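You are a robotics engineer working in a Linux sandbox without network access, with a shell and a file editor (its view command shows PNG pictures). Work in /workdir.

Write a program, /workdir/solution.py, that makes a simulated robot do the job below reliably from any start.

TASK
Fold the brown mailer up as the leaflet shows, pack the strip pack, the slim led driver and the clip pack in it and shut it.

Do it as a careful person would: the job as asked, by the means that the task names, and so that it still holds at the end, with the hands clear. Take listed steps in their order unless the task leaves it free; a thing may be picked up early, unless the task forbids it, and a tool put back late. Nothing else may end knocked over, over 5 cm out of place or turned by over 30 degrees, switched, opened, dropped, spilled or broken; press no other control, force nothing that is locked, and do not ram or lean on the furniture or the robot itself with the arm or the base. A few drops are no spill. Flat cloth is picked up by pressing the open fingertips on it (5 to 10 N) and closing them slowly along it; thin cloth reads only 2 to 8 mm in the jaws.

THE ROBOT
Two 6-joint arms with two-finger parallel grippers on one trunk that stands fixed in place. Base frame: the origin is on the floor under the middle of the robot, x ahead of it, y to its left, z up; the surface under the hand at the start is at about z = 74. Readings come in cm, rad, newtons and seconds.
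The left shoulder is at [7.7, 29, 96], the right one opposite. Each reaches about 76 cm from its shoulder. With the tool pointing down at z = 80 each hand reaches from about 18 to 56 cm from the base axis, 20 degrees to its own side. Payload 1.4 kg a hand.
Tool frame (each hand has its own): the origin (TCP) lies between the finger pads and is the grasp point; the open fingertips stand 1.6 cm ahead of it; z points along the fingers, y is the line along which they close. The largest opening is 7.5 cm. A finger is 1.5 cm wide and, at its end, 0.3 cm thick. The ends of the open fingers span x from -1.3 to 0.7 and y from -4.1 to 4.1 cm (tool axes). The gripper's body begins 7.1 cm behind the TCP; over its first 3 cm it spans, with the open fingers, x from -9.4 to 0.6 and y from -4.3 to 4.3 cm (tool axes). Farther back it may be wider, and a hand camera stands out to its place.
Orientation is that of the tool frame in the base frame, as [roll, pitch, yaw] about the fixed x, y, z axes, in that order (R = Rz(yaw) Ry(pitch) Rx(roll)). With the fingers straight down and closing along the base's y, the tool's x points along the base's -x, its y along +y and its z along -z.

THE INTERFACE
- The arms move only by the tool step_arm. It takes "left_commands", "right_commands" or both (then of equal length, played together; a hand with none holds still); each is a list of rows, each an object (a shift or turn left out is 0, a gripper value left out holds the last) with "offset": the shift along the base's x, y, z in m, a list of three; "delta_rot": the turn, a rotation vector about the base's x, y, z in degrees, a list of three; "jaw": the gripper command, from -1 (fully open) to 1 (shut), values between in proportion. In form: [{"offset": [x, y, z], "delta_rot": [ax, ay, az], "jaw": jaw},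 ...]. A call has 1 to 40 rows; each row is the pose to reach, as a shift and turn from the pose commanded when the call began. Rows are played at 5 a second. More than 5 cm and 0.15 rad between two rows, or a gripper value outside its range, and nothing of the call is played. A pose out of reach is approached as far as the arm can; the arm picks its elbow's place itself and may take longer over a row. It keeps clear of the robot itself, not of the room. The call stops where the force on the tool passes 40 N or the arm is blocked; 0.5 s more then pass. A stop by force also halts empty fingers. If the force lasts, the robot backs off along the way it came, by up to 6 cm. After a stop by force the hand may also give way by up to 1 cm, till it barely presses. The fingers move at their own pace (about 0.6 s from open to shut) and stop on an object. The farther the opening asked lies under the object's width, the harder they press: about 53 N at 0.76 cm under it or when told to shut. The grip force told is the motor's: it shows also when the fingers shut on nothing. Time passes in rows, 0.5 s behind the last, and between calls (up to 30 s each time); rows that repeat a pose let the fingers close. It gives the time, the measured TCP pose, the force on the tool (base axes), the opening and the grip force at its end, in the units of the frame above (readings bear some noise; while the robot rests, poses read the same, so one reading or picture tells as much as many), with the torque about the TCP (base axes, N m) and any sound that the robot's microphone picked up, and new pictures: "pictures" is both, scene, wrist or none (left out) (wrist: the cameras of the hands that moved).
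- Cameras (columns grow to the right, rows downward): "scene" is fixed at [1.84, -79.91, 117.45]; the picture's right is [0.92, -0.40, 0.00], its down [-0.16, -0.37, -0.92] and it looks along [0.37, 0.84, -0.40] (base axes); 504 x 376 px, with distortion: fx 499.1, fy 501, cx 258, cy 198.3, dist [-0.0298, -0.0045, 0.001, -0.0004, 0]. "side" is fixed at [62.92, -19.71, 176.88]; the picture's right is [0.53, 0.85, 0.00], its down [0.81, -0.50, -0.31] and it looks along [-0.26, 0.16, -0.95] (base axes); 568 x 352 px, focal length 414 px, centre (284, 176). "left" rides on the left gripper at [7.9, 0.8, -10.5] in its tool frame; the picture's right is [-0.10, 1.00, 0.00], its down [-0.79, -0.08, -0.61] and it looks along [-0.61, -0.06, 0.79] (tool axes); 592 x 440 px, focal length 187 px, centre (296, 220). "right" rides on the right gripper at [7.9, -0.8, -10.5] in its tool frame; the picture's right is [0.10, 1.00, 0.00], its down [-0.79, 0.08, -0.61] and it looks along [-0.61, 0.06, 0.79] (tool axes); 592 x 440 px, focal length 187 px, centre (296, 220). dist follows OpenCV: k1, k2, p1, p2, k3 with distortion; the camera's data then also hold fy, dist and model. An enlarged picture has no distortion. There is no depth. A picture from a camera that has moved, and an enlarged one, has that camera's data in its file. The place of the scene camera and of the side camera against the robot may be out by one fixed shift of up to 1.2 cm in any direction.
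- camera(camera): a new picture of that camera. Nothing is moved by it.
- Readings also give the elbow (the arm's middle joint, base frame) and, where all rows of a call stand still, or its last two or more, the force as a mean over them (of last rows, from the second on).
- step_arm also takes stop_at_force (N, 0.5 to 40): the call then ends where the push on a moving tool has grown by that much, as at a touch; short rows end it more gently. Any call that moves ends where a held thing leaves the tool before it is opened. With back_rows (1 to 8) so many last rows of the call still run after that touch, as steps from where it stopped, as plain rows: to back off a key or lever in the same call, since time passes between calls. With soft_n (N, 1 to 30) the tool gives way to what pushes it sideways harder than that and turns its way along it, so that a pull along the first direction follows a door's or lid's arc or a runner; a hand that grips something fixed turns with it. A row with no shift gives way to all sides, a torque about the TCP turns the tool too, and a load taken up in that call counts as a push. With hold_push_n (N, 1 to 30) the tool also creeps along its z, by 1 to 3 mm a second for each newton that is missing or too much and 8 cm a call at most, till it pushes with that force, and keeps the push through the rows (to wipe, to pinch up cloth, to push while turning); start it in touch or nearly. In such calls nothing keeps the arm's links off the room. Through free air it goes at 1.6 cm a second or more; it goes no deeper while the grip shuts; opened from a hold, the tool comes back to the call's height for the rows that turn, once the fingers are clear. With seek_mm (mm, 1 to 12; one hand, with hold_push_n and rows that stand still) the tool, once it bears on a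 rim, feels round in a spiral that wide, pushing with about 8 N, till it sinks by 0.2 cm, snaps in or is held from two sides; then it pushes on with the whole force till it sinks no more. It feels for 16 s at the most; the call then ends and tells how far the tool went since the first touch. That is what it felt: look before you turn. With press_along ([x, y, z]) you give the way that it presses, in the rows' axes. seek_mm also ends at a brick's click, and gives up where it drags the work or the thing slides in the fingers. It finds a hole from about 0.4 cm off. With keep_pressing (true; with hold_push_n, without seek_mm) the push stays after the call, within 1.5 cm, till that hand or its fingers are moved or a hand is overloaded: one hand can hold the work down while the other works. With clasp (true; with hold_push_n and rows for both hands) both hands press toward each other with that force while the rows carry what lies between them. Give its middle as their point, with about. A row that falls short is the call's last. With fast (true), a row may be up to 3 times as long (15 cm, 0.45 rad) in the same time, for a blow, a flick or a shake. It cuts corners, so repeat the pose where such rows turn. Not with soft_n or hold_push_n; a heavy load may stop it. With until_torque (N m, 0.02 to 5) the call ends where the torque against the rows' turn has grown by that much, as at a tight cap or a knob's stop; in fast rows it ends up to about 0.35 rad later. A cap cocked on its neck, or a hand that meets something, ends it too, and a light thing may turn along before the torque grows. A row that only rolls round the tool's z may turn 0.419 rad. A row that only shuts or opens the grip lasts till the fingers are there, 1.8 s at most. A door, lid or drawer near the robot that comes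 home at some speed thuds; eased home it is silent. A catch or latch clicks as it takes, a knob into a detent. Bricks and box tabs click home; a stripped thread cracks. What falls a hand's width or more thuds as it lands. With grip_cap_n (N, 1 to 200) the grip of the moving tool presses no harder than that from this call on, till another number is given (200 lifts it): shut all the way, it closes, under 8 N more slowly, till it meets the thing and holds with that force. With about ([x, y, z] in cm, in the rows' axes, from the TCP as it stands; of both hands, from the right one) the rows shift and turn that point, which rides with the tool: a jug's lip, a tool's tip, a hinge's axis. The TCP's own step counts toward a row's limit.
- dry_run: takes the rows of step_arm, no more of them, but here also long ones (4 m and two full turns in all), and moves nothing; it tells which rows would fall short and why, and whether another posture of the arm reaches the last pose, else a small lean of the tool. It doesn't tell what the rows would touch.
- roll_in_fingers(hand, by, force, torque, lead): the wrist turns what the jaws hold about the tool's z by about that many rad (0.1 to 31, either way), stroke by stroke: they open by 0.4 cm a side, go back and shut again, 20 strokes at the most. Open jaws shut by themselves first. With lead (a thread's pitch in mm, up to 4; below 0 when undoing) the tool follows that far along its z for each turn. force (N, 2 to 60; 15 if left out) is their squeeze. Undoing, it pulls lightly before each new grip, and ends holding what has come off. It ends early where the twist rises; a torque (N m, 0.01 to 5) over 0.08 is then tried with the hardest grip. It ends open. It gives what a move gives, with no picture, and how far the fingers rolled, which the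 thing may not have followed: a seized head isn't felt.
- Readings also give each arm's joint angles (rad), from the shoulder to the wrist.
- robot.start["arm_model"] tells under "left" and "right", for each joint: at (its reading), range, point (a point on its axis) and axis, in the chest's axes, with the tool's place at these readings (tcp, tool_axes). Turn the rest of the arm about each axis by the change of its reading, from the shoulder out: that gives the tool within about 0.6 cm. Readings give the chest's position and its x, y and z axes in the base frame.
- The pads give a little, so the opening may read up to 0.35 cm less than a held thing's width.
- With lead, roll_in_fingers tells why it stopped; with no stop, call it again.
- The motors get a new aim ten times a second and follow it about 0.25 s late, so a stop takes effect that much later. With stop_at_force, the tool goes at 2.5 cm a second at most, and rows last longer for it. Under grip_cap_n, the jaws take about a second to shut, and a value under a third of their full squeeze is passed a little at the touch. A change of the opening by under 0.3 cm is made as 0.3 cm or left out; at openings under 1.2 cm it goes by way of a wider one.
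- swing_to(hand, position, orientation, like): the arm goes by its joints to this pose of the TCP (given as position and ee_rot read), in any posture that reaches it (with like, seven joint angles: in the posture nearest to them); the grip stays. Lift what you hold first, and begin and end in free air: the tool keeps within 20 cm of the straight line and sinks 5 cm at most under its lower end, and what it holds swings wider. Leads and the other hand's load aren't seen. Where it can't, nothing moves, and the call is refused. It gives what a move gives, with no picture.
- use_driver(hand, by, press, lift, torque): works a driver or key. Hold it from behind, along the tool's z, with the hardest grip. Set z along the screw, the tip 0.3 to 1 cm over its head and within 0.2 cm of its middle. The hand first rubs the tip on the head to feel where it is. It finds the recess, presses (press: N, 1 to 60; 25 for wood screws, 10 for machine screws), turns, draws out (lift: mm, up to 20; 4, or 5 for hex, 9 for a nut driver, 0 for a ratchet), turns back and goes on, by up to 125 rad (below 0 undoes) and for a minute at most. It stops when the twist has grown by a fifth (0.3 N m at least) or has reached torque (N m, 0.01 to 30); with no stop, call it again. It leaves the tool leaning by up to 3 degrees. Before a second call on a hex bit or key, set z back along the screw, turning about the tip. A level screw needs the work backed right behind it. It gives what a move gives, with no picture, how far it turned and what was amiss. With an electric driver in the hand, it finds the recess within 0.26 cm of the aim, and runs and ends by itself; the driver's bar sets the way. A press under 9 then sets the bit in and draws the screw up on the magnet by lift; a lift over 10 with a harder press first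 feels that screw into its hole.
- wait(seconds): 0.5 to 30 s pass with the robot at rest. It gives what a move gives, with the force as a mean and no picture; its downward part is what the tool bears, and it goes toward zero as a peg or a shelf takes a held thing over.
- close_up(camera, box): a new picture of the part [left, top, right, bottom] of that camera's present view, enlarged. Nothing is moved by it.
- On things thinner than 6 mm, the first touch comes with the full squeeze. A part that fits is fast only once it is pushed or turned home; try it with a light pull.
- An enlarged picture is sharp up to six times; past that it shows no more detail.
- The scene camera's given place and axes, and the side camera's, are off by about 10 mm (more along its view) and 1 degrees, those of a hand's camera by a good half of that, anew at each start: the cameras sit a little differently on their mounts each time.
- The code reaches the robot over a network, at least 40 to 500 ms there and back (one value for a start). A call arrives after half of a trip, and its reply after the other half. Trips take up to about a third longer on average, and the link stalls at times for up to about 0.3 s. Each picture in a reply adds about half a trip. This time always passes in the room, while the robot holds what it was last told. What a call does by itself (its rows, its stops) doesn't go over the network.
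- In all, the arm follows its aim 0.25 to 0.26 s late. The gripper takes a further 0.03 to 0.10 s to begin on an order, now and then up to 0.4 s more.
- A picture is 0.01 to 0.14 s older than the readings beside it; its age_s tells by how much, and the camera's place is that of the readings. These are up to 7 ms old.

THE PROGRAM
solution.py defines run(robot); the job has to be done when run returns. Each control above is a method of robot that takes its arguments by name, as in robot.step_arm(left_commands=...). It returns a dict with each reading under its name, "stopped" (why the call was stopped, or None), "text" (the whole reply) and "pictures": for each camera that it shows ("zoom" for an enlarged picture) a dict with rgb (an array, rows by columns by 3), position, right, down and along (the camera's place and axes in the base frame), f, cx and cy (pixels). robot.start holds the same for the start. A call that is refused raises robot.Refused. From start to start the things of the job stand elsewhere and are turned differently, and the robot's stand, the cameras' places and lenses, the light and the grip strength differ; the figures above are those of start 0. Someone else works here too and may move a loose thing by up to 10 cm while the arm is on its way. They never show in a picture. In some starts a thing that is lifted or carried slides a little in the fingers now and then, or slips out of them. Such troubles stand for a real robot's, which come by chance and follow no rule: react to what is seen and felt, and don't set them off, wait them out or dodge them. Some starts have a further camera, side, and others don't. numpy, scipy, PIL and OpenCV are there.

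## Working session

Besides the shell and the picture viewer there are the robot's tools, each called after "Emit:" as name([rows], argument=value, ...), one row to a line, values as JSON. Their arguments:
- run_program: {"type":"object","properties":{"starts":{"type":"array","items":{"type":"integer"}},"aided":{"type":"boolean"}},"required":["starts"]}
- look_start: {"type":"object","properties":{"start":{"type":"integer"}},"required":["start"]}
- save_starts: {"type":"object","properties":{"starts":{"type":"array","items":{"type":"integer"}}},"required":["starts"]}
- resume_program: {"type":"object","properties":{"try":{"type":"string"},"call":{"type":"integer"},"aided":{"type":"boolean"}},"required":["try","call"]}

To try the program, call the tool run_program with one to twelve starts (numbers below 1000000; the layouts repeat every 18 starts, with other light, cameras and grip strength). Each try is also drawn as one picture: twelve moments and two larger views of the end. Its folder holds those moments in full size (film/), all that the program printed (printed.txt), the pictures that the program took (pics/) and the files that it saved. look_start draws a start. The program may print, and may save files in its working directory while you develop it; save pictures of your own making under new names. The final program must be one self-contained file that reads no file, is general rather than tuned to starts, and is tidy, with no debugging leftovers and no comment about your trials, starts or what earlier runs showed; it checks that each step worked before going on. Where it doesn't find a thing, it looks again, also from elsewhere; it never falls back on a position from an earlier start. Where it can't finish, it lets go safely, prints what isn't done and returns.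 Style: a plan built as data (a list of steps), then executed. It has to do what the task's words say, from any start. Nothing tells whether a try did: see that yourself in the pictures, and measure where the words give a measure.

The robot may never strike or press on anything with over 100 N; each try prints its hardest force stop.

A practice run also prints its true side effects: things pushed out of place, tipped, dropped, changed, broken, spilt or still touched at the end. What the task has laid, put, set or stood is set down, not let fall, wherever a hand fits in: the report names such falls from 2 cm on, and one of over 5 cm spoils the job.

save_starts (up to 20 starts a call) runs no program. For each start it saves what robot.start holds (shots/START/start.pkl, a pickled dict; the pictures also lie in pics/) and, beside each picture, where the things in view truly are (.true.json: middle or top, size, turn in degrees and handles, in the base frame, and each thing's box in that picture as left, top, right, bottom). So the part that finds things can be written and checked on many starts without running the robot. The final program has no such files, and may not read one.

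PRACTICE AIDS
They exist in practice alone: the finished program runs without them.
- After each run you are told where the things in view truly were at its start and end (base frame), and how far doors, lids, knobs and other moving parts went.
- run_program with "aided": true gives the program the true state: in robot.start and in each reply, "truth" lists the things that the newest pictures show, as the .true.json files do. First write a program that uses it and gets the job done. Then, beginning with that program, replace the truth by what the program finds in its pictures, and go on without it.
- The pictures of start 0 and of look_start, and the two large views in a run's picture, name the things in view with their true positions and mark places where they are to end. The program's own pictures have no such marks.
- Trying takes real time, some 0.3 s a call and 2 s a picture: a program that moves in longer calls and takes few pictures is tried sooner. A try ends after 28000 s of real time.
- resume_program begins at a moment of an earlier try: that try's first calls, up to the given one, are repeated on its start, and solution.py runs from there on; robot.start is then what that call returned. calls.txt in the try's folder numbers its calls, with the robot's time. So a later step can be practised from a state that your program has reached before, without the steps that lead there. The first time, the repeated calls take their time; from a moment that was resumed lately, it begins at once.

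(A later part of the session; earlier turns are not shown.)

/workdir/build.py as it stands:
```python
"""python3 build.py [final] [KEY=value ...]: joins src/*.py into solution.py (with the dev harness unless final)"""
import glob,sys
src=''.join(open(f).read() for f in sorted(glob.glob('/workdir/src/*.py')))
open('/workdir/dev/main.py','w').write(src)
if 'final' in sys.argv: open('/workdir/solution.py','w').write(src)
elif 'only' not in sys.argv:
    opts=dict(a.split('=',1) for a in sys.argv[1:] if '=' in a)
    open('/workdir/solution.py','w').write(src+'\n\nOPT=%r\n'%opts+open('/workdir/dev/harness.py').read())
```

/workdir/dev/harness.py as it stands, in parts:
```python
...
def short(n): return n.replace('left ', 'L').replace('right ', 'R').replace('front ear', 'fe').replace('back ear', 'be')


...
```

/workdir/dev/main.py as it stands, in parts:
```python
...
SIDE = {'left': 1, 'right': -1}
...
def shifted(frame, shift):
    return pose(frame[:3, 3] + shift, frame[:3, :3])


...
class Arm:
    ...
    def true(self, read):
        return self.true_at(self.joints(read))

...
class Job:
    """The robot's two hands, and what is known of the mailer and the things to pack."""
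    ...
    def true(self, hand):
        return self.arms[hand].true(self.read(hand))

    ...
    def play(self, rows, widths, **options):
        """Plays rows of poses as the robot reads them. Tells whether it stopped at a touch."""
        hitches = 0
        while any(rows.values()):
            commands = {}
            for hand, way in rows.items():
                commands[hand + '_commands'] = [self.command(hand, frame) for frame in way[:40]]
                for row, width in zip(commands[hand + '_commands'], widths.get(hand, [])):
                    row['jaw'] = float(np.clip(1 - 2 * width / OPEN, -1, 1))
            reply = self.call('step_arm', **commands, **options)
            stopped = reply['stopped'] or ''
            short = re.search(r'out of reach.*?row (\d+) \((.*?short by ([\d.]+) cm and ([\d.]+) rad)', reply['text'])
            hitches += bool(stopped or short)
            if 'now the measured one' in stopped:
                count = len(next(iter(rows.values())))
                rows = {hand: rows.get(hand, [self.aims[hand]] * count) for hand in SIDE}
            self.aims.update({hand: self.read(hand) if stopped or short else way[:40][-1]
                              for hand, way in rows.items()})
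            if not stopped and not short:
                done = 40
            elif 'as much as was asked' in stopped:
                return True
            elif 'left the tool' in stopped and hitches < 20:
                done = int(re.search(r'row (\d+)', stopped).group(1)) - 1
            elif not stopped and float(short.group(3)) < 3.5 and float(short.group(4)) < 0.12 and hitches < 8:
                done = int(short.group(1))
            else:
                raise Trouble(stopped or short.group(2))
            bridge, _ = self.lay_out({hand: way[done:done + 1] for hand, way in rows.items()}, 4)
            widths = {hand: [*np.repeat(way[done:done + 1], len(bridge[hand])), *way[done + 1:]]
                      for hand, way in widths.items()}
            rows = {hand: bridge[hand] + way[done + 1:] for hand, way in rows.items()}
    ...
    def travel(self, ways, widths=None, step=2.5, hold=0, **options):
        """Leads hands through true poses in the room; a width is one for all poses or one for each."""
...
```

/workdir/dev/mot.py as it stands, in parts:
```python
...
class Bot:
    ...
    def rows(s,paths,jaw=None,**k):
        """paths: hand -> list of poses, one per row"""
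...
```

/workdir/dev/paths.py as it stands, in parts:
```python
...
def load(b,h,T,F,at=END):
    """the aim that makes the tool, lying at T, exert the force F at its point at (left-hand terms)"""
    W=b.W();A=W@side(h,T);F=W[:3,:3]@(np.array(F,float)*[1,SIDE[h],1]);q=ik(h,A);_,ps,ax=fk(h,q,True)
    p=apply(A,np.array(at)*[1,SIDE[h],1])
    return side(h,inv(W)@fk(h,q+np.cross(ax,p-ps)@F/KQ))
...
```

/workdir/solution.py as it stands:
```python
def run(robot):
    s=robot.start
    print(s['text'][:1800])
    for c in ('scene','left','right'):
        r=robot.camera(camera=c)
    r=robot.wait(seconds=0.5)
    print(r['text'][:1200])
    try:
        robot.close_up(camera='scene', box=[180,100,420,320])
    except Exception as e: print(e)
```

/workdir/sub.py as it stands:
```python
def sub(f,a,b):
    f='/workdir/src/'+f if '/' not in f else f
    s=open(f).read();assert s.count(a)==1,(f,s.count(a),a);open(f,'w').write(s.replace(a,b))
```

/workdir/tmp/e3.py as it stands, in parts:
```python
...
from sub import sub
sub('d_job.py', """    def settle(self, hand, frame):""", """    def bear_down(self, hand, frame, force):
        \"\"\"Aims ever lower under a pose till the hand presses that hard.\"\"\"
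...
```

```bash
cd /workdir && cat > /tmp/e1.py <<'E'
from sub import sub
sub('d_job.py', """        hitches = 0
        while any(rows.values()):
""", """        hitches, resting = 0, [hand for hand in SIDE if hand not in rows]
        while any(rows.values()):
""")
sub('d_job.py', """            hitches += bool(stopped or short)
""", """            jolted = any(f'({hand} hand): the force on the tool passed its limit' in stopped for hand in resting)
            hitches += bool(stopped or short)
""")
sub('d_job.py', """            elif 'left the tool' in stopped and hitches < 20:
""", """            elif 'left the tool' in stopped and hitches < 20 or jolted and hitches < 3:
""")
sub('d_job.py', '''        """Plays rows of poses as the robot reads them. Tells whether it stopped at a touch."""
''', '''        """Plays rows of poses as the robot reads them. Tells whether it stopped at a touch.

        It goes on after a slip, a jolt to the hand that rests, or a row that falls a little short.
        """
''')
E
PYTHONPATH=/workdir python3 /tmp/e1.py && python3 build.py only && cat > /tmp/t1.py <<'E'
import sys,pickle,glob,numpy as np
sys.path.insert(0,'/workdir/dev')
import main as M
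st=pickle.load(open(sorted(glob.glob('/workdir/shots/*/start.pkl'))[0],'rb'))
class R:
    start=st; n=0
    def __init__(s,who,times): s.who,s.times=who,times
    def step_arm(s,**k):
        s.n+=1
        print('call',s.n,{a:len(b) for a,b in k.items()},[round(r.get('jaw',9),2) for r in k['right_commands']],[r.get('jaw') for r in k.get('left_commands',[])][:2])
        r=dict(st); t=None
        if s.n<=s.times: t='stopped in row 2 (%s hand): the force on the tool passed its limit at 40 N (the readings are from after the stop); the commanded pose is now the measured one'%s.who
        r['stopped']=t; r['text']=t or ''
        return r
for who,times in (('left',1),('left',5),('right',1)):
    j=M.Job(R(who,times)); here=j.true('right')
    try: print(who,times,j.travel({'right':[M.shifted(here,[0,0,-1]),M.shifted(here,[0,0,-2])]},{'right':[3,1]},step=.4))
    except M.Trouble as e: print(who,times,'Trouble',str(e)[:40])
E
python3 /tmp/t1.py; cat src/g_pack.py src/h_shut.py
```

```text
call 1 {'right_commands': 6} [0.2, 0.2, 0.2, 0.38, 0.56, 0.73] []
call 2 {'left_commands': 5, 'right_commands': 5} [0.2, 0.2, 0.38, 0.56, 0.73] [None, None]
left 1 False
call 1 {'right_commands': 6} [0.2, 0.2, 0.2, 0.38, 0.56, 0.73] []
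call 2 {'left_commands': 5, 'right_commands': 5} [0.2, 0.2, 0.38, 0.56, 0.73] [None, None]
call 3 {'left_commands': 4, 'right_commands': 4} [0.2, 0.38, 0.56, 0.73] [None, None]
left 5 Trouble stopped in row 2 (left hand): the force 
call 1 {'right_commands': 6} [0.2, 0.2, 0.2, 0.38, 0.56, 0.73] []
right 1 Trouble stopped in row 2 (right hand): the force
# ---------------------------------------------------------------------------------- packing

SQUEEZE = 20
# For each thing: u and v where it is set down, its turn, the tilt about its length that keeps the
# hand clear of lid and walls, and the slant of the hand on it. v counts toward the driver's side.
BERTHS = {'strip pack': (1.7, 0, -90, 18, 15), 'slim led driver': (2.8, 3.1, -90, 22, 15),
          'clip pack': (2.6, -4.6, 0, 11, 42)}
SEARCH = ((36, 28), (36, -28), (56, 28), (56, -28), (24, 40), (24, -40), (50, 6), (26, 10), (26, -10),
          (46, 46), (46, -46), (50, -10))
BODY = np.array(list(product(np.linspace(-0.5, 0.5, 17), np.linspace(-0.5, 0.5, 7), (0.4, 1))))


def hand_for(place):
    return 'left' if place[1, 3] > -4 else 'right'


def overlook(x, y):
    """A pose from which the hand's camera sees that part of the table."""
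    tilt = np.interp(x, [24, 36, 60], [-12, 0, 28])
    return tool([np.clip(x + 3, 29, 43), np.clip(y, -44, 44), TABLE + 18], lean(0, tilt), -U)


def make_room(job, hand, y):
    if SIDE[hand] * (y - job.true(OTHER[hand])[1, 3]) < 32:
        job.travel({OTHER[hand]: overlook(36, -38 * SIDE[hand])}, step=4)


def survey(job, x, y):
    """Looks at a part of the table; from the side once the lid stands up."""
    hand = hand_for(flat(x, y, 0))
    if job.angles['back'] > 45:
        y = SIDE[hand] * max(abs(y), 26)
    make_room(job, hand, y)
    job.travel({hand: overlook(x, y)}, {hand: OPEN}, step=4, hold=1)
    return job.view(hand)


def loose_things(job, besides):
    return {name: place for name, place in job.things.items() if name != besides and name not in job.packed}


def over_another(job, name, points):
    """Whether another thing lies on the table under any of these points of a thing."""
    return any((np.abs(apply(inverse(place), points))[:, :2] < corners_of(other)[-1, :2] + 0.3).all(1).any()
               for other, place in loose_things(job, name).items() if place[2, 3] < TABLE + 1)


def locate(job, view, name):
    """Where a thing is seen to lie: on the table, or on another thing if it has slipped out over that."""
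    raised = find_thing(view, name, TABLE + 1.7)
    return raised if raised is not None and over_another(job, name, [raised[:3, 3]]) else find_thing(view, name)


def look_for_thing(job, name, near=None):
    """Looks where the thing should be, then over the whole table, and first wherever its colour shows."""
    spots, tried = ([near[:2, 3]] if near is not None else []) + list(SEARCH), []
    while spots and len(tried) < 24:
        tried.append(spots.pop(0))
        view = survey(job, *tried[-1])
        seen = {other: locate(job, view, other) for other in THINGS if other not in job.packed}
        job.things.update({other: place for other, place in seen.items() if place is not None})
        if seen[name] is not None:
            return
        for pixels in next(patches(view, name))[-2:]:
            glimpse = view.on_level(pixels, TABLE + 1).mean(0)[:2]
            if (np.abs(glimpse - [42, 0]) < [28, 55]).all() and np.linalg.norm(glimpse - tried, axis=1).min() > 5:
                spots.insert(0, glimpse)
    raise Trouble(f'the {name} was not found')


def find_things(job):
    job.first_hand = first_grip(job)[0]
    for name in THINGS:
        if name not in job.things:
            look_for_thing(job, name)


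def thing_grip(turn, slant, tilt=0, shift=0):
    """A grip from above in a thing's own frame; with no turn, the fingers close across its width."""
    along = cos(slant) * lean(90, tilt) + sin(slant) * U
    height = 0.3 + 0.7 * abs(sin(slant)) + 2 * abs(sin(tilt))
    return flat(0, 0, turn, 0) @ tool([shift, 0, height], along, -U)


def grip_span(name, turn):
    """The angle by which a grip is askew, the thing's width between the fingers, and their opening for it."""
    askew = abs((turn + 45) % 90 - 45)
    width = THINGS[name][0][int(abs(cos(turn)) > 0.7)]
    return askew, width, min(OPEN, width + 2.4 + askew / 20)


def packing_grips(name):
    return [(turn, BERTHS[name][-1], 0, 0) for turn in (0, 180)]


def all_grips(name):
    length = THINGS[name][0][0]
    turns, shifts = ((0, 180, 90, 270), (0, 1, -1)) if length < 6 else ((0, 180), (0, length / 4, -length / 4))
    turns = [turn + askew for turn in turns for askew in ((0, 15, -15, 30, -30) if turn % 180 == 0 else (0,))]
    return list(product(turns, (-15, 0, 15, 30, 42), (0, 8, -8, 16, -16), shifts))


def approach(frame):
    return [shifted(backed(frame, 8), [-0.15 * (frame[0, 3] - 35), 0, 5]), backed(frame, 8), frame]


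def obstacles(job, name):
    """Points on the mailer's edges and on the things other than this one."""
    frames = np.array([job.place @ panel(part, job.angles) for part in PANELS])[EDGE_PANEL]
    points = [np.einsum('nij,nj->ni', frames[:, :3, :3], EDGE_POINT) + frames[:, :3, 3]]
    return np.concatenate(points + [apply(place, BODY * THINGS[other][0])
                                    for other, place in loose_things(job, name).items()])


def rank_grips(job, hand, name, place, grips):
    """The grips (turn, slant, tilt, shift) that are in reach and free, those first that keep off the room best."""
    choices, points = [], obstacles(job, name)
    points = points[np.linalg.norm(points - place[:3, 3], axis=1) < 32]
    for grip in grips:
        way = approach(place @ thing_grip(*grip))
        overhang = max(0, apply(way[-1], HULL)[:, 0].max() - max(place[0, 3] + 2, 55))
        if overhang < 6 and job.arms[hand].margin(way[-1]) > 0.12:
            askew, _, opening = grip_span(name, grip[0])
            margin = min(job.arms[hand].margin(frame) for frame in way)
            gap = min(hand_gap(frame, opening, points) for frame in way)
            oddness = askew / 8 + abs(grip[1] - 15) / 30 + grip[2] ** 2 / 50 + abs(grip[3])
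            if margin > 0.12 and gap > 0.25:
                choices.append((overhang + oddness - 6 * min(margin, 0.35) - 6 * min(gap, 1), grip))
    return [grip for _, grip in sorted(choices)]


def hold_seen(job, hand, name, held):
    """The hand's pose in the held thing's frame as the camera sees it; None if the thing sits badly or is gone."""
    slide = find_slide(job.view(hand), name, job.true(hand), held) if job.width(hand) > 2 else None
    if slide is None or (np.abs(slide) > [0.6 + THINGS[name][0][0] / 8, 22]).any():
        return None
    return inverse(slid(held, *(slide - np.clip(slide, [-0.3, -6], [0.3, 6]))))


def last_look(job, hand, name, way):
    """Where a thing is seen from the nearest pose of the way to it; None if that isn't about where it was."""
    place, seen = job.things[name], None
    for frame in way:
        job.travel({hand: frame}, {hand: OPEN}, step=4, hold=1)
        found = find_thing(job.view(hand), name, place[2, 3])
        seen = seen if found is None else found @ flat(0, 0, 180 * (found[:2, 0] @ place[:2, 0] < 0), 0)
    if seen is None or np.linalg.norm((seen - place)[:3, 3]) > 2 or seen[:2, 0] @ place[:2, 0] < cos(12):
        return None
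    return seen


def pick(job, hand, name, grips):
    """Takes a thing after a last look at it. Gives the hand's pose in the thing's frame, or None."""
    place = job.things[name]
    make_room(job, hand, place[1, 3])
    grip = next((grip for grip in rank_grips(job, hand, name, place, grips)[:40]
                 if job.reaches(hand, approach(place @ thing_grip(*grip)))), None)
    require(grip, f'the {name} is out of reach')
    held, (askew, width, opening) = thing_grip(*grip), grip_span(name, grip[0])
    seen = last_look(job, hand, name, approach(place @ held)[:2])
    if seen is not None:
        job.things[name] = seen
        job.travel({hand: backed(seen @ held, 4)}, {hand: opening})
        job.travel({hand: seen @ held}, step=1.5, hold=1, stop_at_force=16)
        if job.true(hand)[2, 3] < (seen @ held)[2, 3] + 0.6:
            job.travel({hand: seen @ held}, {hand: 0}, hold=5, grip_cap_n=SQUEEZE)
            lag = (inverse(seen) @ job.true(hand) - held)[:3, 3]
            held = shifted(held, lag - (lag @ held[:3, 1]) * held[:3, 1])
            if -0.6 < job.width(hand) - width < 0.6 + askew / 20 and (
                    grip not in packing_grips(name) or hold_seen(job, hand, name, held) is not None):
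                return held
        release(job, hand)
    job.travel({hand: approach(place @ held)[1::-1]})
    look_for_thing(job, name, place)
    return None


def release(job, hand):
    job.travel({hand: job.arms[hand].true(job.aims[hand])}, {hand: job.width(hand) + 1}, hold=3, grip_cap_n=200)


def put_down(job, hand, name, place, held):
    """Sets a thing on the table, and sees where it has got to."""
    job.travel({hand: shifted(place @ held, 3 * UP)})
    if job.width(hand) > 2:
        job.travel({hand: place @ held}, step=1, hold=1, stop_at_force=16)
    release(job, hand)
    job.travel({hand: [backed(job.true(hand), 2), shifted(backed(place @ held, 2), 9 * UP)]})
    look_for_thing(job, name, place)


def in_the_way(job, name, place):
    """Whether a thing at this place lies where the mailer or the hands will pass."""
    corners = apply(place, corners_of(name, (0,)))
    around = np.concatenate([corners + 3 * heading(azimuth) for azimuth in range(0, 360, 45)])
    swept = any((panel_at(apply(inverse(blend(job.place, MIDDLE, share)), around)) >= 0).any()
                for share in np.linspace(0, 1, 6))
    by_ear = np.abs(apply(inverse(job.place), corners)[:, :2] - [13, 20 * SIDE[job.first_hand]]) < 11
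    by_box = np.abs(corners[:, :2] - [42, 0]) < [22, 32]
    return swept or by_ear.all(1).any() or by_box.all(1).any()


def is_ready(job, hand, name, place):
    """Whether a thing at this place is off the mailer's way, and can be taken from there for packing."""
    if in_the_way(job, name, place) or over_another(job, name, apply(place, BODY * THINGS[name][0])):
        return False
    return any((SIDE[hand] * apply(place @ thing_grip(*grip), HULL)[:, 1]).min() > 17
               for grip in rank_grips(job, hand, name, place, packing_grips(name)))


def find_parking(job, hand, name):
    """Free places for a thing, the best first, that will still do if it comes to lie a little off."""
    length, width, _ = THINGS[name][0]
    area = [(x, y, 0) for x in np.linspace(-length / 2 - 2, length / 2 + 2, 25)
            for y in np.linspace(-width / 2 - 2.5, width / 2 + 2.5, 15)]
    spots = [flat(x, y * SIDE[hand], yaw) for x in range(30, 53, 2) for y in range(35, 54, 2) for yaw in (0, -20, 20)]
    spots.sort(key=lambda spot: np.hypot(spot[0, 3] - 40, 0.6 * (abs(spot[1, 3]) - 35)) + abs(yaw_of(spot)) / 4)
    points, body = np.array([apply(spot, area) for spot in spots]), apply(job.things[name], corners_of(name))
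    bare = np.any([bare_table(survey(job, x, 42 * SIDE[hand]), points, body) for x in (44, 31)], 0).mean(1) > 0.99
    slips = [flat(x, -0.7 * SIDE[hand], yaw, 0) for x in (-0.7, 0.7) for yaw in (-5, 5)]
    spots = list(islice((spot for spot in compress(spots, bare)
                         if all(is_ready(job, hand, name, spot @ slip) for slip in slips)), 12))
    require(spots, f'there is no room to set the {name} aside')
    return spots


def set_aside(job, name):
    for _ in range(7):
        hand = hand_for(job.things[name])
        if is_ready(job, hand, name, job.things[name]):
            return
        spots = find_parking(job, hand, name)
        held = pick(job, hand, name, all_grips(name))
        if held is not None:
            spot = max((spot @ flat(0, 0, turn, 0) for spot in spots for turn in (0, 180)),
                       key=lambda place: min(0.2, job.arms[hand].margin(backed(place @ held, 3))))
            job.travel({hand: shifted(job.true(hand), 3 * UP)})
            put_down(job, hand, name, spot, held)
    raise Trouble(f'the {name} could not be set aside')


def berth(job, hand, name, held):
    """The poses of a hand that holds a thing over the box, and where it sets it down."""
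    u, v, turn, tilt, _ = BERTHS[name]
    side = SIDE[hand_for(job.things['slim led driver'])]
    middle = np.array([u, side * v, CARD + 0.05 + THINGS[name][0][1] / 2 * sin(tilt)])
    level = shifted(flat(0, 0, turn * SIDE[hand] + 180 * (held[0, 0] > 0), 0), middle)
    down = mirrored(hand, hinge(middle, heading(turn) * [-side, 1, 1], tilt) @ level @ held)
    return shifted(down, [-2.5, 0, 8]), down


def put_in(job, hand, name, held):
    """Carries a thing low over the table and into the box; puts it back if it has slid in the fingers."""
    over = berth(job, hand, name, held)[0]
    way = [shifted(job.at(hand), 3 * UP), pose([over[0, 3], 21, 5.5], over[:3, :3]),
           pose([over[0, 3], 19, over[2, 3]], over[:3, :3]), over]
    job.move(hand, way)
    seen = hold_seen(job, hand, name, held)
    if seen is not None:
        over, down = berth(job, hand, name, seen)
        job.move(hand, [over, shifted(down, [-0.3, 0, 3]), down], step=1.2, hold=1, stop_at_force=16)
    if job.width(hand) < 2 or job.at(hand)[2, 3] < over[2, 3] - 4.2:
        release(job, hand)
        job.move(hand, [shifted(job.at(hand), [-0.3, 0, 3]), over])
        return True
    job.move(hand, way[:0:-1])
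    put_down(job, hand, name, job.things[name], held)
    return False


def look_into_box(job, hand, name):
    """Whether a thing's colour shows in the box."""
    job.move(hand, PEEK, 6, hold=1)
    view = job.view(hand)
    box = inverse(Fit([view], job.place, job.angles, {}, 1).place)
    return any(len(pixels) > 25 and (np.abs(apply(box, view.on_level(pixels, TABLE + 2)).mean(0)[:2]) < [6, 9.5]).all()
               for pixels in next(patches(view, name)))


def slide_to_front(job, hand):
    """The lid keeps a hand that holds a thing from the front of the box; shut fingers get there.

    They push the thing at its middle, then square it up at each end.
    """
    job.move(hand, nudger(1.5, 6), 0, hold=1)
    job.move(hand, [nudger(4.4, 3), nudger(4.4, 1), nudger(2.3, 1), nudger(1, 1.1), nudger(0.2, 1)], step=0.8, hold=1)
    for v in (-3.4, 3.4):
        job.move(hand, [nudger(1.3, 1.1), nudger(1.3, 1.1, v), nudger(-1.3, 1.1, v)], step=0.8, hold=2)
        job.move(hand, nudger(1.3, 1.1, v))
    job.move(hand, [nudger(1, 1.2), nudger(0, 9)])


def pack(job, name):
    for _ in range(6):
        set_aside(job, name)
        centre_box(job, ASIDE)
        hand = hand_for(job.things[name])
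        held = pick(job, hand, name, packing_grips(name))
        if held is not None and put_in(job, hand, name, held):
            inside = look_into_box(job, hand, name)
            if inside and name == 'strip pack':
                slide_to_front(job, hand)
            job.move(hand, ASIDE, step=4)
            if inside:
                job.packed.add(name)
                return
            look_for_thing(job, name, job.things[name])
    raise Trouble(f'the {name} could not be packed')


def make_way_for_wings(job):
    """A finger slips down inside each side wall, and opens so as to push the things off it."""
    def move(height, width, **options):
        job.move_both(dict.fromkeys(SIDE, astride(height, 1.6, 37)), dict.fromkeys(SIDE, width), hold=1, **options)

    centre_box(job)
    move(10, 3, step=4)
    move(4.5, 3)
    move(3.8, 1.1)
    move(1.3, 1.1, step=1, stop_at_force=16)
    height = np.mean([apply(job.aim(hand), FINGER_END)[2] for hand in SIDE])
    for width in (2.4, 3.7, 5):
        move(height, width)
    move(4, 3.5)
    move(10, 3.5)


# -------------------------------------------------------------------------- shutting the lid

def hold_lid(job, hand):
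    for _ in range(3):
        centre_box(job)
        grip = lid_grip(job.angles['back'])
        job.move(hand, [shifted(backed(grip, 10), [-8, 3, 2]), backed(grip, 10)], 5, step=3)
        job.move(hand, grip, step=1.5)
        if job.grip(hand, grip):
            return
        job.let_go(hand, 5, 10)
    raise Trouble('the lid could not be gripped')


def fold_tuck(job, hand):
    def sweep(tuck):
        return tuck_sweep(job.angles['back'], tuck)[0]

    def push(tuck, force):
        frame, way = tuck_sweep(job.angles['back'], tuck)
        return job.pushing(hand, frame, force * way)

    for _ in range(3):
        start = sweep(-20)
        job.move(hand, [shifted(start, [-2, 12, 3]), shifted(start, [0, 6, 3]), start], 0, step=3)
        job.move(hand, [push(0, 5), push(15, 10), push(25, 13)], step=0.7, hold=2)
        job.move(hand, [push(45, 11), push(65, 9), push(85, 7), push(100, 5), push(112, 4)], step=0.8, hold=1)
        job.move(hand, [sweep(100), sweep(75), sweep(45), shifted(sweep(40), [-2, 9, 5])], step=1.5)
        job.move(hand, LOOKOUT, step=4)
        job.look({'back': (job.angles['back'], 2), 'tuck': (55, 25)})
        if job.angles['tuck'] > 40:
            return
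    raise Trouble('the tuck flap did not fold')


def fold_wing(job, hand):
    """Rolls a wing right over onto the lid, and ends with both squeezed together."""
    def push(wing, gap):
        frame, width, way = wing_roller(job.angles['back'], wing, gap)
        force = 0.7 * crease_force(wing, 10.5, 4.5) * way
        return job.pushing(hand, frame, force * [wing <= 90, 1, 1]), width

    start = wing_roller(job.angles['back'], -18, 0.5)[0]
    job.move(hand, [shifted(start, [-2, 7, 5]), shifted(start, [0, 4, 2]), start], 0, step=3)
    for stages in ([(0, 0.6), (20, 0.6), (45, 0.6), (60, 0.6), (75, 0.6), (90, 0.6)],
                   [(105, 0.4), (120, 0.2), (135, 0.1), (150, 0), (168, 0)]):
        job.move(hand, *zip(*(push(*stage) for stage in stages)), step=0.8, hold=1)
    require(job.grip(hand, wing_roller(job.angles['back'], 170, 0)[0], 0.35, 1.3), f'the {hand} wing did not fold')


def leave_wing(job, hand):
    way, widths, _ = zip(*(wing_roller(job.angles['back'], wing, gap) for wing, gap in (
        (165, 0.2), (150, 0.2), (125, 0.4), (100, 0.6), (70, 0.8))))
    job.move(hand, [*way, shifted(way[-1], [0, 5, 3])], [*widths, widths[-1]], step=1.5)
    job.angles[hand + ' wing'] = 97


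def fold_wings(job, hand):
    """The hand begins while the other holds the lid; then its own grip holds the lid in turn."""
    fold_wing(job, hand)
    job.let_go(OTHER[hand], 4, 9)
    fold_wing(job, OTHER[hand])
    leave_wing(job, hand)
    leave_wing(job, OTHER[hand])
    job.move_both(dict.fromkeys(SIDE, LOOKOUT), step=4)
    job.look({'back': (90, 2), 'lid': (0, 3), 'tuck': (job.angles['tuck'], 5),
              'left wing': (97, 10), 'right wing': (97, 10)})


def shut_lid(job, hand):
    """The fingers cup lid and tuck flap and lead the flap in, while the other hand backs the box."""
    helper = OTHER[hand]
    job.move(helper, [shifted(backed(backstop(1.5), 9), [-6, 3, 8]), shifted(backed(backstop(1.5), 9), 2 * UP),
                      backstop(1.5), backstop(0.1)], 0)
    start, width = lid_cup(0, 40, 0, 2)
    job.move(hand, [shifted(start, [-3, 8, 1]), shifted(start, [-1, 3, 1]), start], width, step=3)
    job.move(hand, *zip(*(lid_cup(*stage) for stage in (
        (2, 58, 0, 2), (15, 64, 0, 1.6), (28, 76, 0, 1.2), (40, 88, 2, 0.5)))), step=0.8, hold=1)
    lag = {hand: np.zeros(3), helper: np.zeros(3)}
    for stage in ((44, 99, 9, 0.2), (47, 108, 17, 0.4), (50, 115, 21, 0.6), (53, 115, 23, 0.6), (60, 115, 27, 0.6),
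                  (66, 114, 30, 0.4)):
        cup, width = lid_cup(*stage[:3], 0)
        goals = {hand: shifted(cup, stage[3] * lean(0, stage[0])), helper: backstop(0)}
        job.move_both({name: shifted(goals[name], lag[name]) for name in SIDE}, {hand: width}, step=0.6, hold=1)
        for name in SIDE:
            lag[name] += 0.8 * (apply(goals[name], FINGER_END) - apply(job.at(name), FINGER_END))
            lag[name] = np.clip(lag[name], -1.2, 1.2)
    stages = ((70, 22, 5), (76, 8, 6.2), (83, 0, 7.4), (90, 0, 7.4), (96, 0, 7.4))
    job.move(hand, [shifted(lid_press(*stage), [-0.3, 0, -0.2]) for stage in stages],
             [stage[2] for stage in stages], step=0.5, hold=15)
    job.move(hand, shifted(lid_press(90, 0, 7.4), 6 * UP), step=1)
    job.move(helper, [backstop(1.5), shifted(backed(backstop(1.5), 9), 4 * UP)])
    job.move_both(dict.fromkeys(SIDE, LOOKOUT), step=4)
    job.angles['tuck'] = 90
    job.look({'lid': ((91, 80, 68, 55, 40, 20, 0), 4)})
    require(job.angles['lid'] > 87, 'the lid did not stay shut')
```

```bash
cd /workdir && python3 build.py && python3 -c "
print([(n,n%18) for n in (1020,1021,1022,1023,1024,1025,1026,1027,1028,1029,1030,1031)])"
```

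```text
[(1020, 12), (1021, 13), (1022, 14), (1023, 15), (1024, 16), (1025, 17), (1026, 0), (1027, 1), (1028, 2), (1029, 3), (1030, 4), (1031, 5)]
```

Emit:
run_program(starts=[1020,1021,1022,1023,1024,1025,1026,1027,1028,1029,1030,1031], aided=true)

```text
start 1020: the program ran to its end; ended at 842 s after 415 calls; force stops 0; side effects: none; picture: runs/113_start1020/film.png
truly, at the start (base frame, cm): brown mailer middle [32.9, -3.4, 74.1], turned -76.0 degrees; strip pack middle [39.2, -36.7, 74.8], turned 55.0 degrees; brown mailer inside top [33.3, -3.3, 74.3], turned -76.0 degrees; slim led driver middle [51.1, 35.4, 74.9], turned 84.0 degrees; clip pack middle [42.3, 24.8, 74.8], turned 108.0 degrees; brown mailer left wall top middle [28.8, 13.0, 74.1], turned to 0.0 degrees (shut 90.0, open 0.0); brown mailer left outer wall middle [29.7, 9.4, 74.1], turned to -0.0 degrees (shut 90.0, open 0.0); brown mailer left inner wall middle [27.9, 16.5, 74.1], turned to 0.0 degrees (shut 90.0, open 0.0); brown mailer right outer wall middle [36.1, -16.2, 74.1], turned to -0.0 degrees (shut 90.0, open 0.0); brown mailer left back ear middle [38.8, 10.6, 74.1], turned to 0.0 degrees (shut 90.0, open 0.0); brown mailer front wall middle [24.0, -5.6, 74.1], turned to 0.0 degrees (shut 90.0, open 0.0); brown mailer right front ear middle [27.0, -17.3, 74.1], turned to -0.0 degrees (shut 90.0, open 0.0); brown mailer right wall top middle [37.0, -19.7, 74.1], turned to 0.0 degrees (shut 90.0, open 0.0); brown mailer left front ear middle [21.1, 6.2, 74.1], turned to -0.0 degrees (shut 90.0, open 0.0); brown mailer back wall middle [41.9, -1.1, 74.1], turned to -0.0 degrees (shut 90.0, open 0.0); brown mailer right back ear middle [44.7, -12.9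, 74.1], turned to 0.0 degrees (shut 90.0, open 0.0)
truly, at the end (base frame, cm): brown mailer middle [41.1, 0.6, 74.1], turned -88.0 degrees; strip pack middle [38.0, 0.2, 75.1], turned 92.0 degrees; slim led driver middle [43.9, 2.9, 75.2], turned -85.0 degrees; clip pack middle [43.5, -4.0, 75.1], turned -178.0 degrees; brown mailer left wall top middle [40.8, 10.1, 80.8], turned to 91.8 degrees (shut 90.0, open 0.0); brown mailer right wall top middle [41.5, -8.9, 80.8], turned to 92.0 degrees (shut 90.0, open 0.0); brown mailer left front ear middle [37.5, 10.0, 77.4], turned to 89.5 degrees (shut 90.0, open 0.0); brown mailer right front ear middle [38.2, -9.1, 77.4], turned to 89.5 degrees (shut 90.0, open 0.0); brown mailer left outer wall middle [40.7, 10.4, 77.5], turned to 89.6 degrees (shut 90.0, open 0.0); brown mailer right outer wall middle [41.5, -9.3, 77.5], turned to 89.6 degrees (shut 90.0, open 0.0); brown mailer left lid wing middle [40.9, 8.8, 78.2], turned to 100.3 degrees (shut 90.0, open 0.0); brown mailer left inner wall middle [40.8, 9.7, 77.5], turned to 87.5 degrees (shut 90.0, open 0.0); brown mailer right lid wing middle [41.6, -7.5, 78.2], turned to 103.1 degrees (shut 90.0, open 0.0); brown mailer right inner wall middle [41.5, -8.5, 77.5], turned to 87.4 degrees (shut 90.0, open 0.0); brown mailer left back ear middle [44.0, 10.2, 77.3], turned to 89.5 degrees (shut 90.0, open 0.0); brown mailer right back ear middle [44.7, -8.8, 77.3], turned to 89.5 degrees (shut 90.0, open 0.0)
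truly, parts that move: brown mailer left wall top turns from 90 (shut) to 0 (open) degrees: 0 at the start, 0 to 99.6 on the way, 91.8 at the end; brown mailer left outer wall turns from 90 (shut) to 0 (open) degrees: -0 at the start, -0 to 90.4 on the way, 89.6 at the end; brown mailer left inner wall turns from 90 (shut) to 0 (open) degrees: 0 at the start, 0 to 109.5 on the way, 87.5 at the end; brown mailer right outer wall turns from 90 (shut) to 0 (open) degrees: -0 at the start, -0.4 to 90.4 on the way, 89.6 at the end; brown mailer left back ear turns from 90 (shut) to 0 (open) degrees: 0 at the start, -79.1 to 169.3 on the way, 89.5 at the end; brown mailer front wall turns from 90 (shut) to 0 (open) degrees: 0 at the start, 0 to 92 on the way, 89.2 at the end; brown mailer right front ear turns from 90 (shut) to 0 (open) degrees: -0 at the start, -0 to 172 on the way, 89.5 at the end; brown mailer right wall top turns from 90 (shut) to 0 (open) degrees: 0 at the start, 0 to 99.6 on the way, 92 at the end

start 1021: the program ran to its end; ended at 876 s after 469 calls; force stops 0; side effects: none; picture: runs/113_start1021/film.png
truly, at the start (base frame, cm): brown mailer middle [31.2, 5.3, 74.1], turned -84.0 degrees; strip pack middle [30.7, -30.0, 74.8], turned -147.0 degrees; brown mailer inside top [31.6, 5.4, 74.3], turned -84.0 degrees; slim led driver middle [39.2, 48.0, 74.9], turned 138.0 degrees; clip pack middle [46.9, 36.3, 74.8], turned 102.0 degrees; brown mailer left inner wall middle [29.1, 25.7, 74.1], turned to 0.0 degrees (shut 90.0, open 0.0); brown mailer left wall top middle [29.5, 22.1, 74.1], turned to 0.0 degrees (shut 90.0, open 0.0); brown mailer front wall middle [22.1, 4.4, 74.1], turned to 0.0 degrees (shut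 90.0, open 0.0); brown mailer left outer wall middle [29.9, 18.5, 74.1], turned to -0.0 degrees (shut 90.0, open 0.0); brown mailer right front ear middle [23.4, -7.7, 74.1], turned to -0.0 degrees (shut 90.0, open 0.0); brown mailer right outer wall middle [32.6, -7.8, 74.1], turned to -0.0 degrees (shut 90.0, open 0.0); brown mailer left back ear middle [39.1, 18.3, 74.1], turned to 0.0 degrees (shut 90.0, open 0.0); brown mailer right wall top middle [33.0, -11.5, 74.1], turned to 0.0 degrees (shut 90.0, open 0.0); brown mailer left front ear middle [20.9, 16.5, 74.1], turned to -0.0 degrees (shut 90.0, open 0.0); brown mailer back wall middle [40.5, 6.3, 74.1], turned to -0.0 degrees (shut 90.0, open 0.0); brown mailer right back ear middle [41.6, -5.8, 74.1], turned to 0.0 degrees (shut 90.0, open 0.0)
truly, at the end (base frame, cm): brown mailer middle [39.8, -0.4, 74.1], turned -87.0 degrees; strip pack middle [36.7, -0.6, 75.1], turned -87.0 degrees; slim led driver middle [42.5, 2.0, 75.2], turned 96.0 degrees; brown mailer right wall top middle [40.3, -10.0, 80.8], turned to 92.0 degrees (shut 90.0, open 0.0); brown mailer left wall top middle [39.3, 9.1, 80.9], turned to 90.3 degrees (shut 90.0, open 0.0); brown mailer right front ear middle [37.0, -10.1, 77.4], turned to 89.5 degrees (shut 90.0, open 0.0); brown mailer left front ear middle [36.0, 8.9, 77.4], turned to 89.5 degrees (shut 90.0, open 0.0); brown mailer right outer wall middle [40.3, -10.3, 77.5], turned to 89.6 degrees (shut 90.0, open 0.0); brown mailer left outer wall middle [39.3, 9.4, 77.5], turned to 89.6 degrees (shut 90.0, open 0.0); brown mailer right lid wing middle [40.3, -8.6, 78.2], turned to 102.8 degrees (shut 90.0, open 0.0); brown mailer left lid wing middle [39.5, 7.8, 78.2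], turned to 99.5 degrees (shut 90.0, open 0.0); brown mailer right inner wall middle [40.3, -9.6, 77.5], turned to 87.4 degrees (shut 90.0, open 0.0); brown mailer left inner wall middle [39.4, 8.7, 77.5], turned to 89.1 degrees (shut 90.0, open 0.0); brown mailer left back ear middle [42.5, 9.2, 77.3], turned to 89.5 degrees (shut 90.0, open 0.0); brown mailer lid middle [39.8, -0.4, 80.6], turned to 91.2 degrees (shut 90.0, open 0.0); brown mailer front wall middle [33.9, -0.8, 77.5], turned to 89.2 degrees (shut 90.0, open 0.0)
truly, parts that move: brown mailer left inner wall turns from 90 (shut) to 0 (open) degrees: 0 at the start, -0.1 to 109 on the way, 89.1 at the end; brown mailer left wall top turns from 90 (shut) to 0 (open) degrees: 0 at the start, -0.1 to 98.9 on the way, 90.3 at the end; brown mailer front wall turns from 90 (shut) to 0 (open) degrees: 0 at the start, 0 to 90.3 on the way, 89.2 at the end; brown mailer left outer wall turns from 90 (shut) to 0 (open) degrees: -0 at the start, -0 to 90.4 on the way, 89.6 at the end; brown mailer right front ear turns from 90 (shut) to 0 (open) degrees: -0 at the start, -0 to 172 on the way, 89.5 at the end; brown mailer right outer wall turns from 90 (shut) to 0 (open) degrees: -0 at the start, -0 to 90.4 on the way, 89.6 at the end; brown mailer left back ear turns from 90 (shut) to 0 (open) degrees: 0 at the start, -79 to 172 on the way, 89.5 at the end; brown mailer right wall top turns from 90 (shut) to 0 (open) degrees: 0 at the start, 0 to 99.4 on the way, 92 at the end

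start 1022: the program ran to its end; ended at 790 s after 459 calls; force stops 0; side effects: none; picture: runs/113_start1022/film.png
truly, at the start (base frame, cm): brown mailer middle [27.1, -4.2, 74.1], turned -122.0 degrees; strip pack middle [50.0, -34.3, 74.8], turned 107.0 degrees; brown mailer inside top [27.5, -4.4, 74.3], turned -122.0 degrees; slim led driver middle [42.5, 33.1, 74.9], turned 119.0 degrees; clip pack middle [54.2, 13.9, 74.8], turned -51.0 degrees; brown mailer left outer wall middle [34.1, 7.0, 74.1], turned to -0.0 degrees (shut 90.0, open 0.0); brown mailer left wall top middle [36.0, 10.1, 74.1], turned to 0.0 degrees (shut 90.0, open 0.0); brown mailer left front ear middle [25.8, 10.9, 74.1], turned to -0.0 degrees (shut 90.0, open 0.0); brown mailer back wall middle [35.0, -9.1, 74.1], turned to -0.0 degrees (shut 90.0, open 0.0); brown mailer right back ear middle [28.5, -19.3, 74.1], turned to 0.0 degrees (shut 90.0, open 0.0); brown mailer left inner wall middle [37.9, 13.2, 74.1], turned to 0.0 degrees (shut 90.0, open 0.0); brown mailer right outer wall middle [20.2, -15.4, 74.1], turned to -0.0 degrees (shut 90.0, open 0.0); brown mailer right lid wing middle [36.9, -23.4, 74.1], turned to 0.0 degrees (shut 90.0, open 0.0); brown mailer lid middle [42.7, -13.9, 74.1], turned to -0.0 degrees (shut 90.0, open 0.0); brown mailer left back ear middle [41.3, 1.3, 74.1], turned to 0.0 degrees (shut 90.0, open 0.0); brown mailer right wall top middle [18.2, -18.6, 74.1], turned to 0.0 degrees (shut 90.0, open 0.0)
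truly, at the end (base frame, cm): brown mailer middle [40.2, 0.5, 74.1], turned -88.0 degrees; strip pack middle [37.1, 0.3, 75.1], turned -85.0 degrees; brown mailer inside top [40.6, 0.5, 74.3], turned -88.0 degrees; slim led driver middle [43.2, 2.9, 75.2], turned 93.0 degrees; clip pack middle [43.0, -4.0, 75.1], turned 2.0 degrees; brown mailer left wall top middle [39.9, 10.0, 80.8], turned to 91.9 degrees (shut 90.0, open 0.0); brown mailer right wall top middle [40.4, -9.0, 80.8], turned to 91.9 degrees (shut 90.0, open 0.0); brown mailer left front ear middle [36.6, 9.9, 77.4], turned to 89.5 degrees (shut 90.0, open 0.0); brown mailer left outer wall middle [39.9, 10.3, 77.5], turned to 89.6 degrees (shut 90.0, open 0.0); brown mailer left lid wing middle [40.0, 8.8, 78.2], turned to 99.2 degrees (shut 90.0, open 0.0); brown mailer right outer wall middle [40.5, -9.4, 77.5], turned to 89.6 degrees (shut 90.0, open 0.0); brown mailer left inner wall middle [39.9, 9.6, 77.5], turned to 87.5 degrees (shut 90.0, open 0.0); brown mailer right lid wing middle [40.5, -7.6, 78.2], turned to 103.0 degrees (shut 90.0, open 0.0); brown mailer right inner wall middle [40.4, -8.6, 77.5], turned to 87.5 degrees (shut 90.0, open 0.0); brown mailer left back ear middle [43.1, 10.1, 77.3], turned to 89.5 degrees (shut 90.0, open 0.0); brown mailer right back ear middle [43.6, -8.9, 77.3], turned to 89.5 degrees (shut 90.0, open 0.0)
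truly, parts that move: brown mailer left outer wall turns from 90 (shut) to 0 (open) degrees: -0 at the start, -0 to 90.4 on the way, 89.6 at the end; brown mailer left wall top turns from 90 (shut) to 0 (open) degrees: 0 at the start, -0.1 to 99.6 on the way, 91.9 at the end; brown mailer left front ear turns from 90 (shut) to 0 (open) degrees: -0 at the start, -0 to 172 on the way, 89.5 at the end; brown mailer back wall turns from 90 (shut) to 0 (open) degrees: -0 at the start, -0 to 161.5 on the way, 91.1 at the end; brown mailer right back ear turns from 90 (shut) to 0 (open) degrees: 0 at the start, -79.2 to 171.8 on the way, 89.5 at the end; brown mailer left inner wall turns from 90 (shut) to 0 (open) degrees: 0 at the start, 0 to 99.4 on the way, 87.5 at the end; brown mailer right outer wall turns from 90 (shut) to 0 (open) degrees: -0 at the start, -0.1 to 90.4 on the way, 89.6 at the end; brown mailer right lid wing turns from 90 (shut) to 0 (open) degrees: 0 at the start, 0 to 172 on the way, 103 at the end

start 1023: the program ran to its end; ended at 727 s after 442 calls; force stops 0; side effects: none; picture: runs/113_start1023/film.png
truly, at the start (base frame, cm): brown mailer middle [32.9, -2.9, 74.1], turned -103.0 degrees; strip pack middle [31.4, -38.5, 74.8], turned 74.0 degrees; brown mailer inside top [33.3, -3.0, 74.3], turned -103.0 degrees; slim led driver middle [28.6, 34.2, 74.9], turned 127.0 degrees; clip pack middle [53.6, 17.9, 74.8], turned 3.0 degrees; brown mailer right outer wall middle [29.9, -15.7, 74.1], turned to -0.0 degrees (shut 90.0, open 0.0); brown mailer right wall top middle [29.0, -19.3, 74.1], turned to 0.0 degrees (shut 90.0, open 0.0); brown mailer right back ear middle [39.0, -16.8, 74.1], turned to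 0.0 degrees (shut 90.0, open 0.0); brown mailer right front ear middle [21.2, -12.6, 74.1], turned to -0.0 degrees (shut 90.0, open 0.0); brown mailer right inner wall middle [28.2, -22.8, 74.1], turned to 0.0 degrees (shut 90.0, open 0.0); brown mailer left front ear middle [26.9, 11.0, 74.1], turned to -0.0 degrees (shut 90.0, open 0.0); brown mailer left outer wall middle [36.0, 9.9, 74.1], turned to -0.0 degrees (shut 90.0, open 0.0); brown mailer back wall middle [41.9, -5.0, 74.1], turned to -0.0 degrees (shut 90.0, open 0.0); brown mailer left wall top middle [36.8, 13.5, 74.1], turned to 0.0 degrees (shut 90.0, open 0.0); brown mailer left inner wall middle [37.7, 17.1, 74.1], turned to 0.0 degrees (shut 90.0, open 0.0); brown mailer front wall middle [24.0, -0.8, 74.1], turned to 0.0 degrees (shut 90.0, open 0.0)
truly, at the end (base frame, cm): brown mailer middle [40.0, 0.5, 74.1], turned -86.0 degrees; strip pack middle [36.8, -0.2, 75.1], turned -84.0 degrees; brown mailer inside top [40.4, 0.5, 74.3], turned -86.0 degrees; slim led driver middle [42.9, 2.9, 75.2], turned 96.0 degrees; clip pack middle [42.3, -4.0, 75.1], turned 5.0 degrees; brown mailer left wall top middle [39.3, 10.0, 80.8], turned to 91.1 degrees (shut 90.0, open 0.0); brown mailer right wall top middle [40.6, -9.0, 80.8], turned to 91.5 degrees (shut 90.0, open 0.0); brown mailer left front ear middle [36.0, 9.8, 77.4], turned to 89.5 degrees (shut 90.0, open 0.0); brown mailer right front ear middle [37.3, -9.2, 77.4], turned to 89.5 degrees (shut 90.0, open 0.0); brown mailer left outer wall middle [39.3, 10.3, 77.5], turned to 89.6 degrees (shut 90.0, open 0.0); brown mailer right outer wall middle [40.6, -9.3, 77.5], turned to 89.6 degrees (shut 90.0, open 0.0); brown mailer left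 lid wing middle [39.5, 8.8, 78.2], turned to 99.1 degrees (shut 90.0, open 0.0); brown mailer left inner wall middle [39.4, 9.6, 77.5], turned to 88.3 degrees (shut 90.0, open 0.0); brown mailer right lid wing middle [40.6, -7.6, 78.2], turned to 102.9 degrees (shut 90.0, open 0.0); brown mailer right inner wall middle [40.6, -8.6, 77.5], turned to 87.9 degrees (shut 90.0, open 0.0); brown mailer left back ear middle [42.5, 10.2, 77.3], turned to 89.5 degrees (shut 90.0, open 0.0)
truly, parts that move: brown mailer right outer wall turns from 90 (shut) to 0 (open) degrees: -0 at the start, -0.1 to 90.4 on the way, 89.6 at the end; brown mailer right wall top turns from 90 (shut) to 0 (open) degrees: 0 at the start, 0 to 99.7 on the way, 91.5 at the end; brown mailer right back ear turns from 90 (shut) to 0 (open) degrees: 0 at the start, -79.2 to 172 on the way, 89.5 at the end; brown mailer right front ear turns from 90 (shut) to 0 (open) degrees: -0 at the start, -0 to 172 on the way, 89.5 at the end; brown mailer right inner wall turns from 90 (shut) to 0 (open) degrees: 0 at the start, 0 to 104.3 on the way, 87.9 at the end; brown mailer left front ear turns from 90 (shut) to 0 (open) degrees: -0 at the start, -0 to 172 on the way, 89.5 at the end; brown mailer left outer wall turns from 90 (shut) to 0 (open) degrees: -0 at the start, -0 to 90.4 on the way, 89.6 at the end; brown mailer back wall turns from 90 (shut) to 0 (open) degrees: -0 at the start, -0 to 161.7 on the way, 91.1 at the end

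start 1024: the program ran to its end; ended at 790 s after 400 calls; force stops 0; side effects: none; picture: runs/113_start1024/film.png
truly, at the start (base frame, cm): brown mailer middle [38.4, 3.6, 74.1], turned -115.0 degrees; strip pack middle [64.6, -26.9, 74.8], turned -106.0 degrees; brown mailer inside top [38.8, 3.5, 74.3], turned -115.0 degrees; slim led driver middle [44.9, 39.6, 74.9], turned 162.0 degrees; clip pack middle [62.3, 25.3, 74.8], turned 57.0 degrees; brown mailer right outer wall middle [32.8, -8.3, 74.1], turned to -0.0 degrees (shut 90.0, open 0.0); brown mailer right wall top middle [31.3, -11.7, 74.1], turned to 0.0 degrees (shut 90.0, open 0.0); brown mailer left front ear middle [35.2, 18.5, 74.1], turned to -0.0 degrees (shut 90.0, open 0.0); brown mailer right inner wall middle [29.8, -15.0, 74.1], turned to 0.0 degrees (shut 90.0, open 0.0); brown mailer right front ear middle [25.0, -3.5, 74.1], turned to -0.0 degrees (shut 90.0, open 0.0); brown mailer right back ear middle [41.6, -11.2, 74.1], turned to 0.0 degrees (shut 90.0, open 0.0); brown mailer left outer wall middle [43.9, 15.6, 74.1], turned to -0.0 degrees (shut 90.0, open 0.0); brown mailer left wall top middle [45.5, 19.0, 74.1], turned to 0.0 degrees (shut 90.0, open 0.0); brown mailer left inner wall middle [47.0, 22.2, 74.1], turned to 0.0 degrees (shut 90.0, open 0.0); brown mailer front wall middle [30.0, 7.5, 74.1], turned to 0.0 degrees (shut 90.0, open 0.0); brown mailer back wall middle [46.8, -0.3, 74.1], turned to -0.0 degrees (shut 90.0, open 0.0)
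truly, at the end (base frame, cm): brown mailer middle [42.1, -0.9, 74.1], turned -88.0 degrees; strip pack middle [38.9, -1.1, 75.1], turned 93.0 degrees; brown mailer inside top [42.5, -0.9, 74.3], turned -88.0 degrees; slim led driver middle [44.8, 1.4, 75.2], turned 93.0 degrees; clip pack middle [44.3, -5.3, 75.1], turned -178.0 degrees; brown mailer left wall top middle [41.8, 8.6, 80.8], turned to 92.8 degrees (shut 90.0, open 0.0); brown mailer right wall top middle [42.3, -10.4, 80.8], turned to 91.5 degrees (shut 90.0, open 0.0); brown mailer left front ear middle [38.5, 8.5, 77.4], turned to 89.5 degrees (shut 90.0, open 0.0); brown mailer right front ear middle [39.0, -10.5, 77.4], turned to 89.5 degrees (shut 90.0, open 0.0); brown mailer left outer wall middle [41.8, 9.0, 77.5], turned to 89.6 degrees (shut 90.0, open 0.0); brown mailer right outer wall middle [42.3, -10.7, 77.5], turned to 89.6 degrees (shut 90.0, open 0.0); brown mailer left lid wing middle [41.9, 7.4, 78.2], turned to 100.0 degrees (shut 90.0, open 0.0); brown mailer left inner wall middle [41.8, 8.2, 77.5], turned to 86.6 degrees (shut 90.0, open 0.0); brown mailer right lid wing middle [42.4, -9.0, 78.2], turned to 103.0 degrees (shut 90.0, open 0.0); brown mailer right inner wall middle [42.3, -10.0, 77.5], turned to 87.9 degrees (shut 90.0, open 0.0); brown mailer left back ear middle [45.0, 8.7, 77.3], turned to 89.5 degrees (shut 90.0, open 0.0)
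truly, parts that move: brown mailer right outer wall turns from 90 (shut) to 0 (open) degrees: -0 at the start, -0.2 to 90.4 on the way, 89.6 at the end; brown mailer right wall top turns from 90 (shut) to 0 (open) degrees: 0 at the start, 0 to 98.2 on the way, 91.5 at the end; brown mailer left front ear turns from 90 (shut) to 0 (open) degrees: -0 at the start, -0 to 172 on the way, 89.5 at the end; brown mailer right inner wall turns from 90 (shut) to 0 (open) degrees: 0 at the start, 0 to 107 on the way, 87.9 at the end; brown mailer right front ear turns from 90 (shut) to 0 (open) degrees: -0 at the start, -0 to 172 on the way, 89.5 at the end; brown mailer right back ear turns from 90 (shut) to 0 (open) degrees: 0 at the start, -79 to 172 on the way, 89.5 at the end; brown mailer left outer wall turns from 90 (shut) to 0 (open) degrees: -0 at the start, -0 to 90.4 on the way, 89.6 at the end; brown mailer left wall top turns from 90 (shut) to 0 (open) degrees: 0 at the start, 0 to 98.5 on the way, 92.8 at the end

start 1025: the program ran to its end; ended at 661 s after 397 calls; force stops 0; side effects: none; picture: runs/113_start1025/film.png
truly, at the start (base frame, cm): brown mailer middle [34.4, 8.9, 74.1], turned -122.0 degrees; strip pack middle [42.6, -25.0, 74.8], turned -41.0 degrees; brown mailer inside top [34.7, 8.7, 74.3], turned -122.0 degrees; slim led driver middle [37.8, 47.9, 74.9], turned 158.0 degrees; clip pack middle [35.7, 34.1, 74.8], turned -96.0 degrees; brown mailer left front ear middle [32.9, 24.0, 74.1], turned to -0.0 degrees (shut 90.0, open 0.0); brown mailer right outer wall middle [27.4, -2.3, 74.1], turned to -0.0 degrees (shut 90.0, open 0.0); brown mailer right wall top middle [25.5, -5.5, 74.1], turned to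 0.0 degrees (shut 90.0, open 0.0); brown mailer right inner wall middle [23.6, -8.6, 74.1], turned to 0.0 degrees (shut 90.0, open 0.0); brown mailer right back ear middle [35.8, -6.2, 74.1], turned to 0.0 degrees (shut 90.0, open 0.0); brown mailer right front ear middle [20.2, 3.4, 74.1], turned to -0.0 degrees (shut 90.0, open 0.0); brown mailer front wall middle [26.5, 13.8, 74.1], turned to 0.0 degrees (shut 90.0, open 0.0); brown mailer left outer wall middle [41.3, 20.2, 74.1], turned to -0.0 degrees (shut 90.0, open 0.0); brown mailer left wall top middle [43.2, 23.3, 74.1], turned to 0.0 degrees (shut 90.0, open 0.0); brown mailer left inner wall middle [45.1, 26.4, 74.1], turned to 0.0 degrees (shut 90.0, open 0.0); brown mailer back wall middle [42.3, 4.1, 74.1], turned to -0.0 degrees (shut 90.0, open 0.0)
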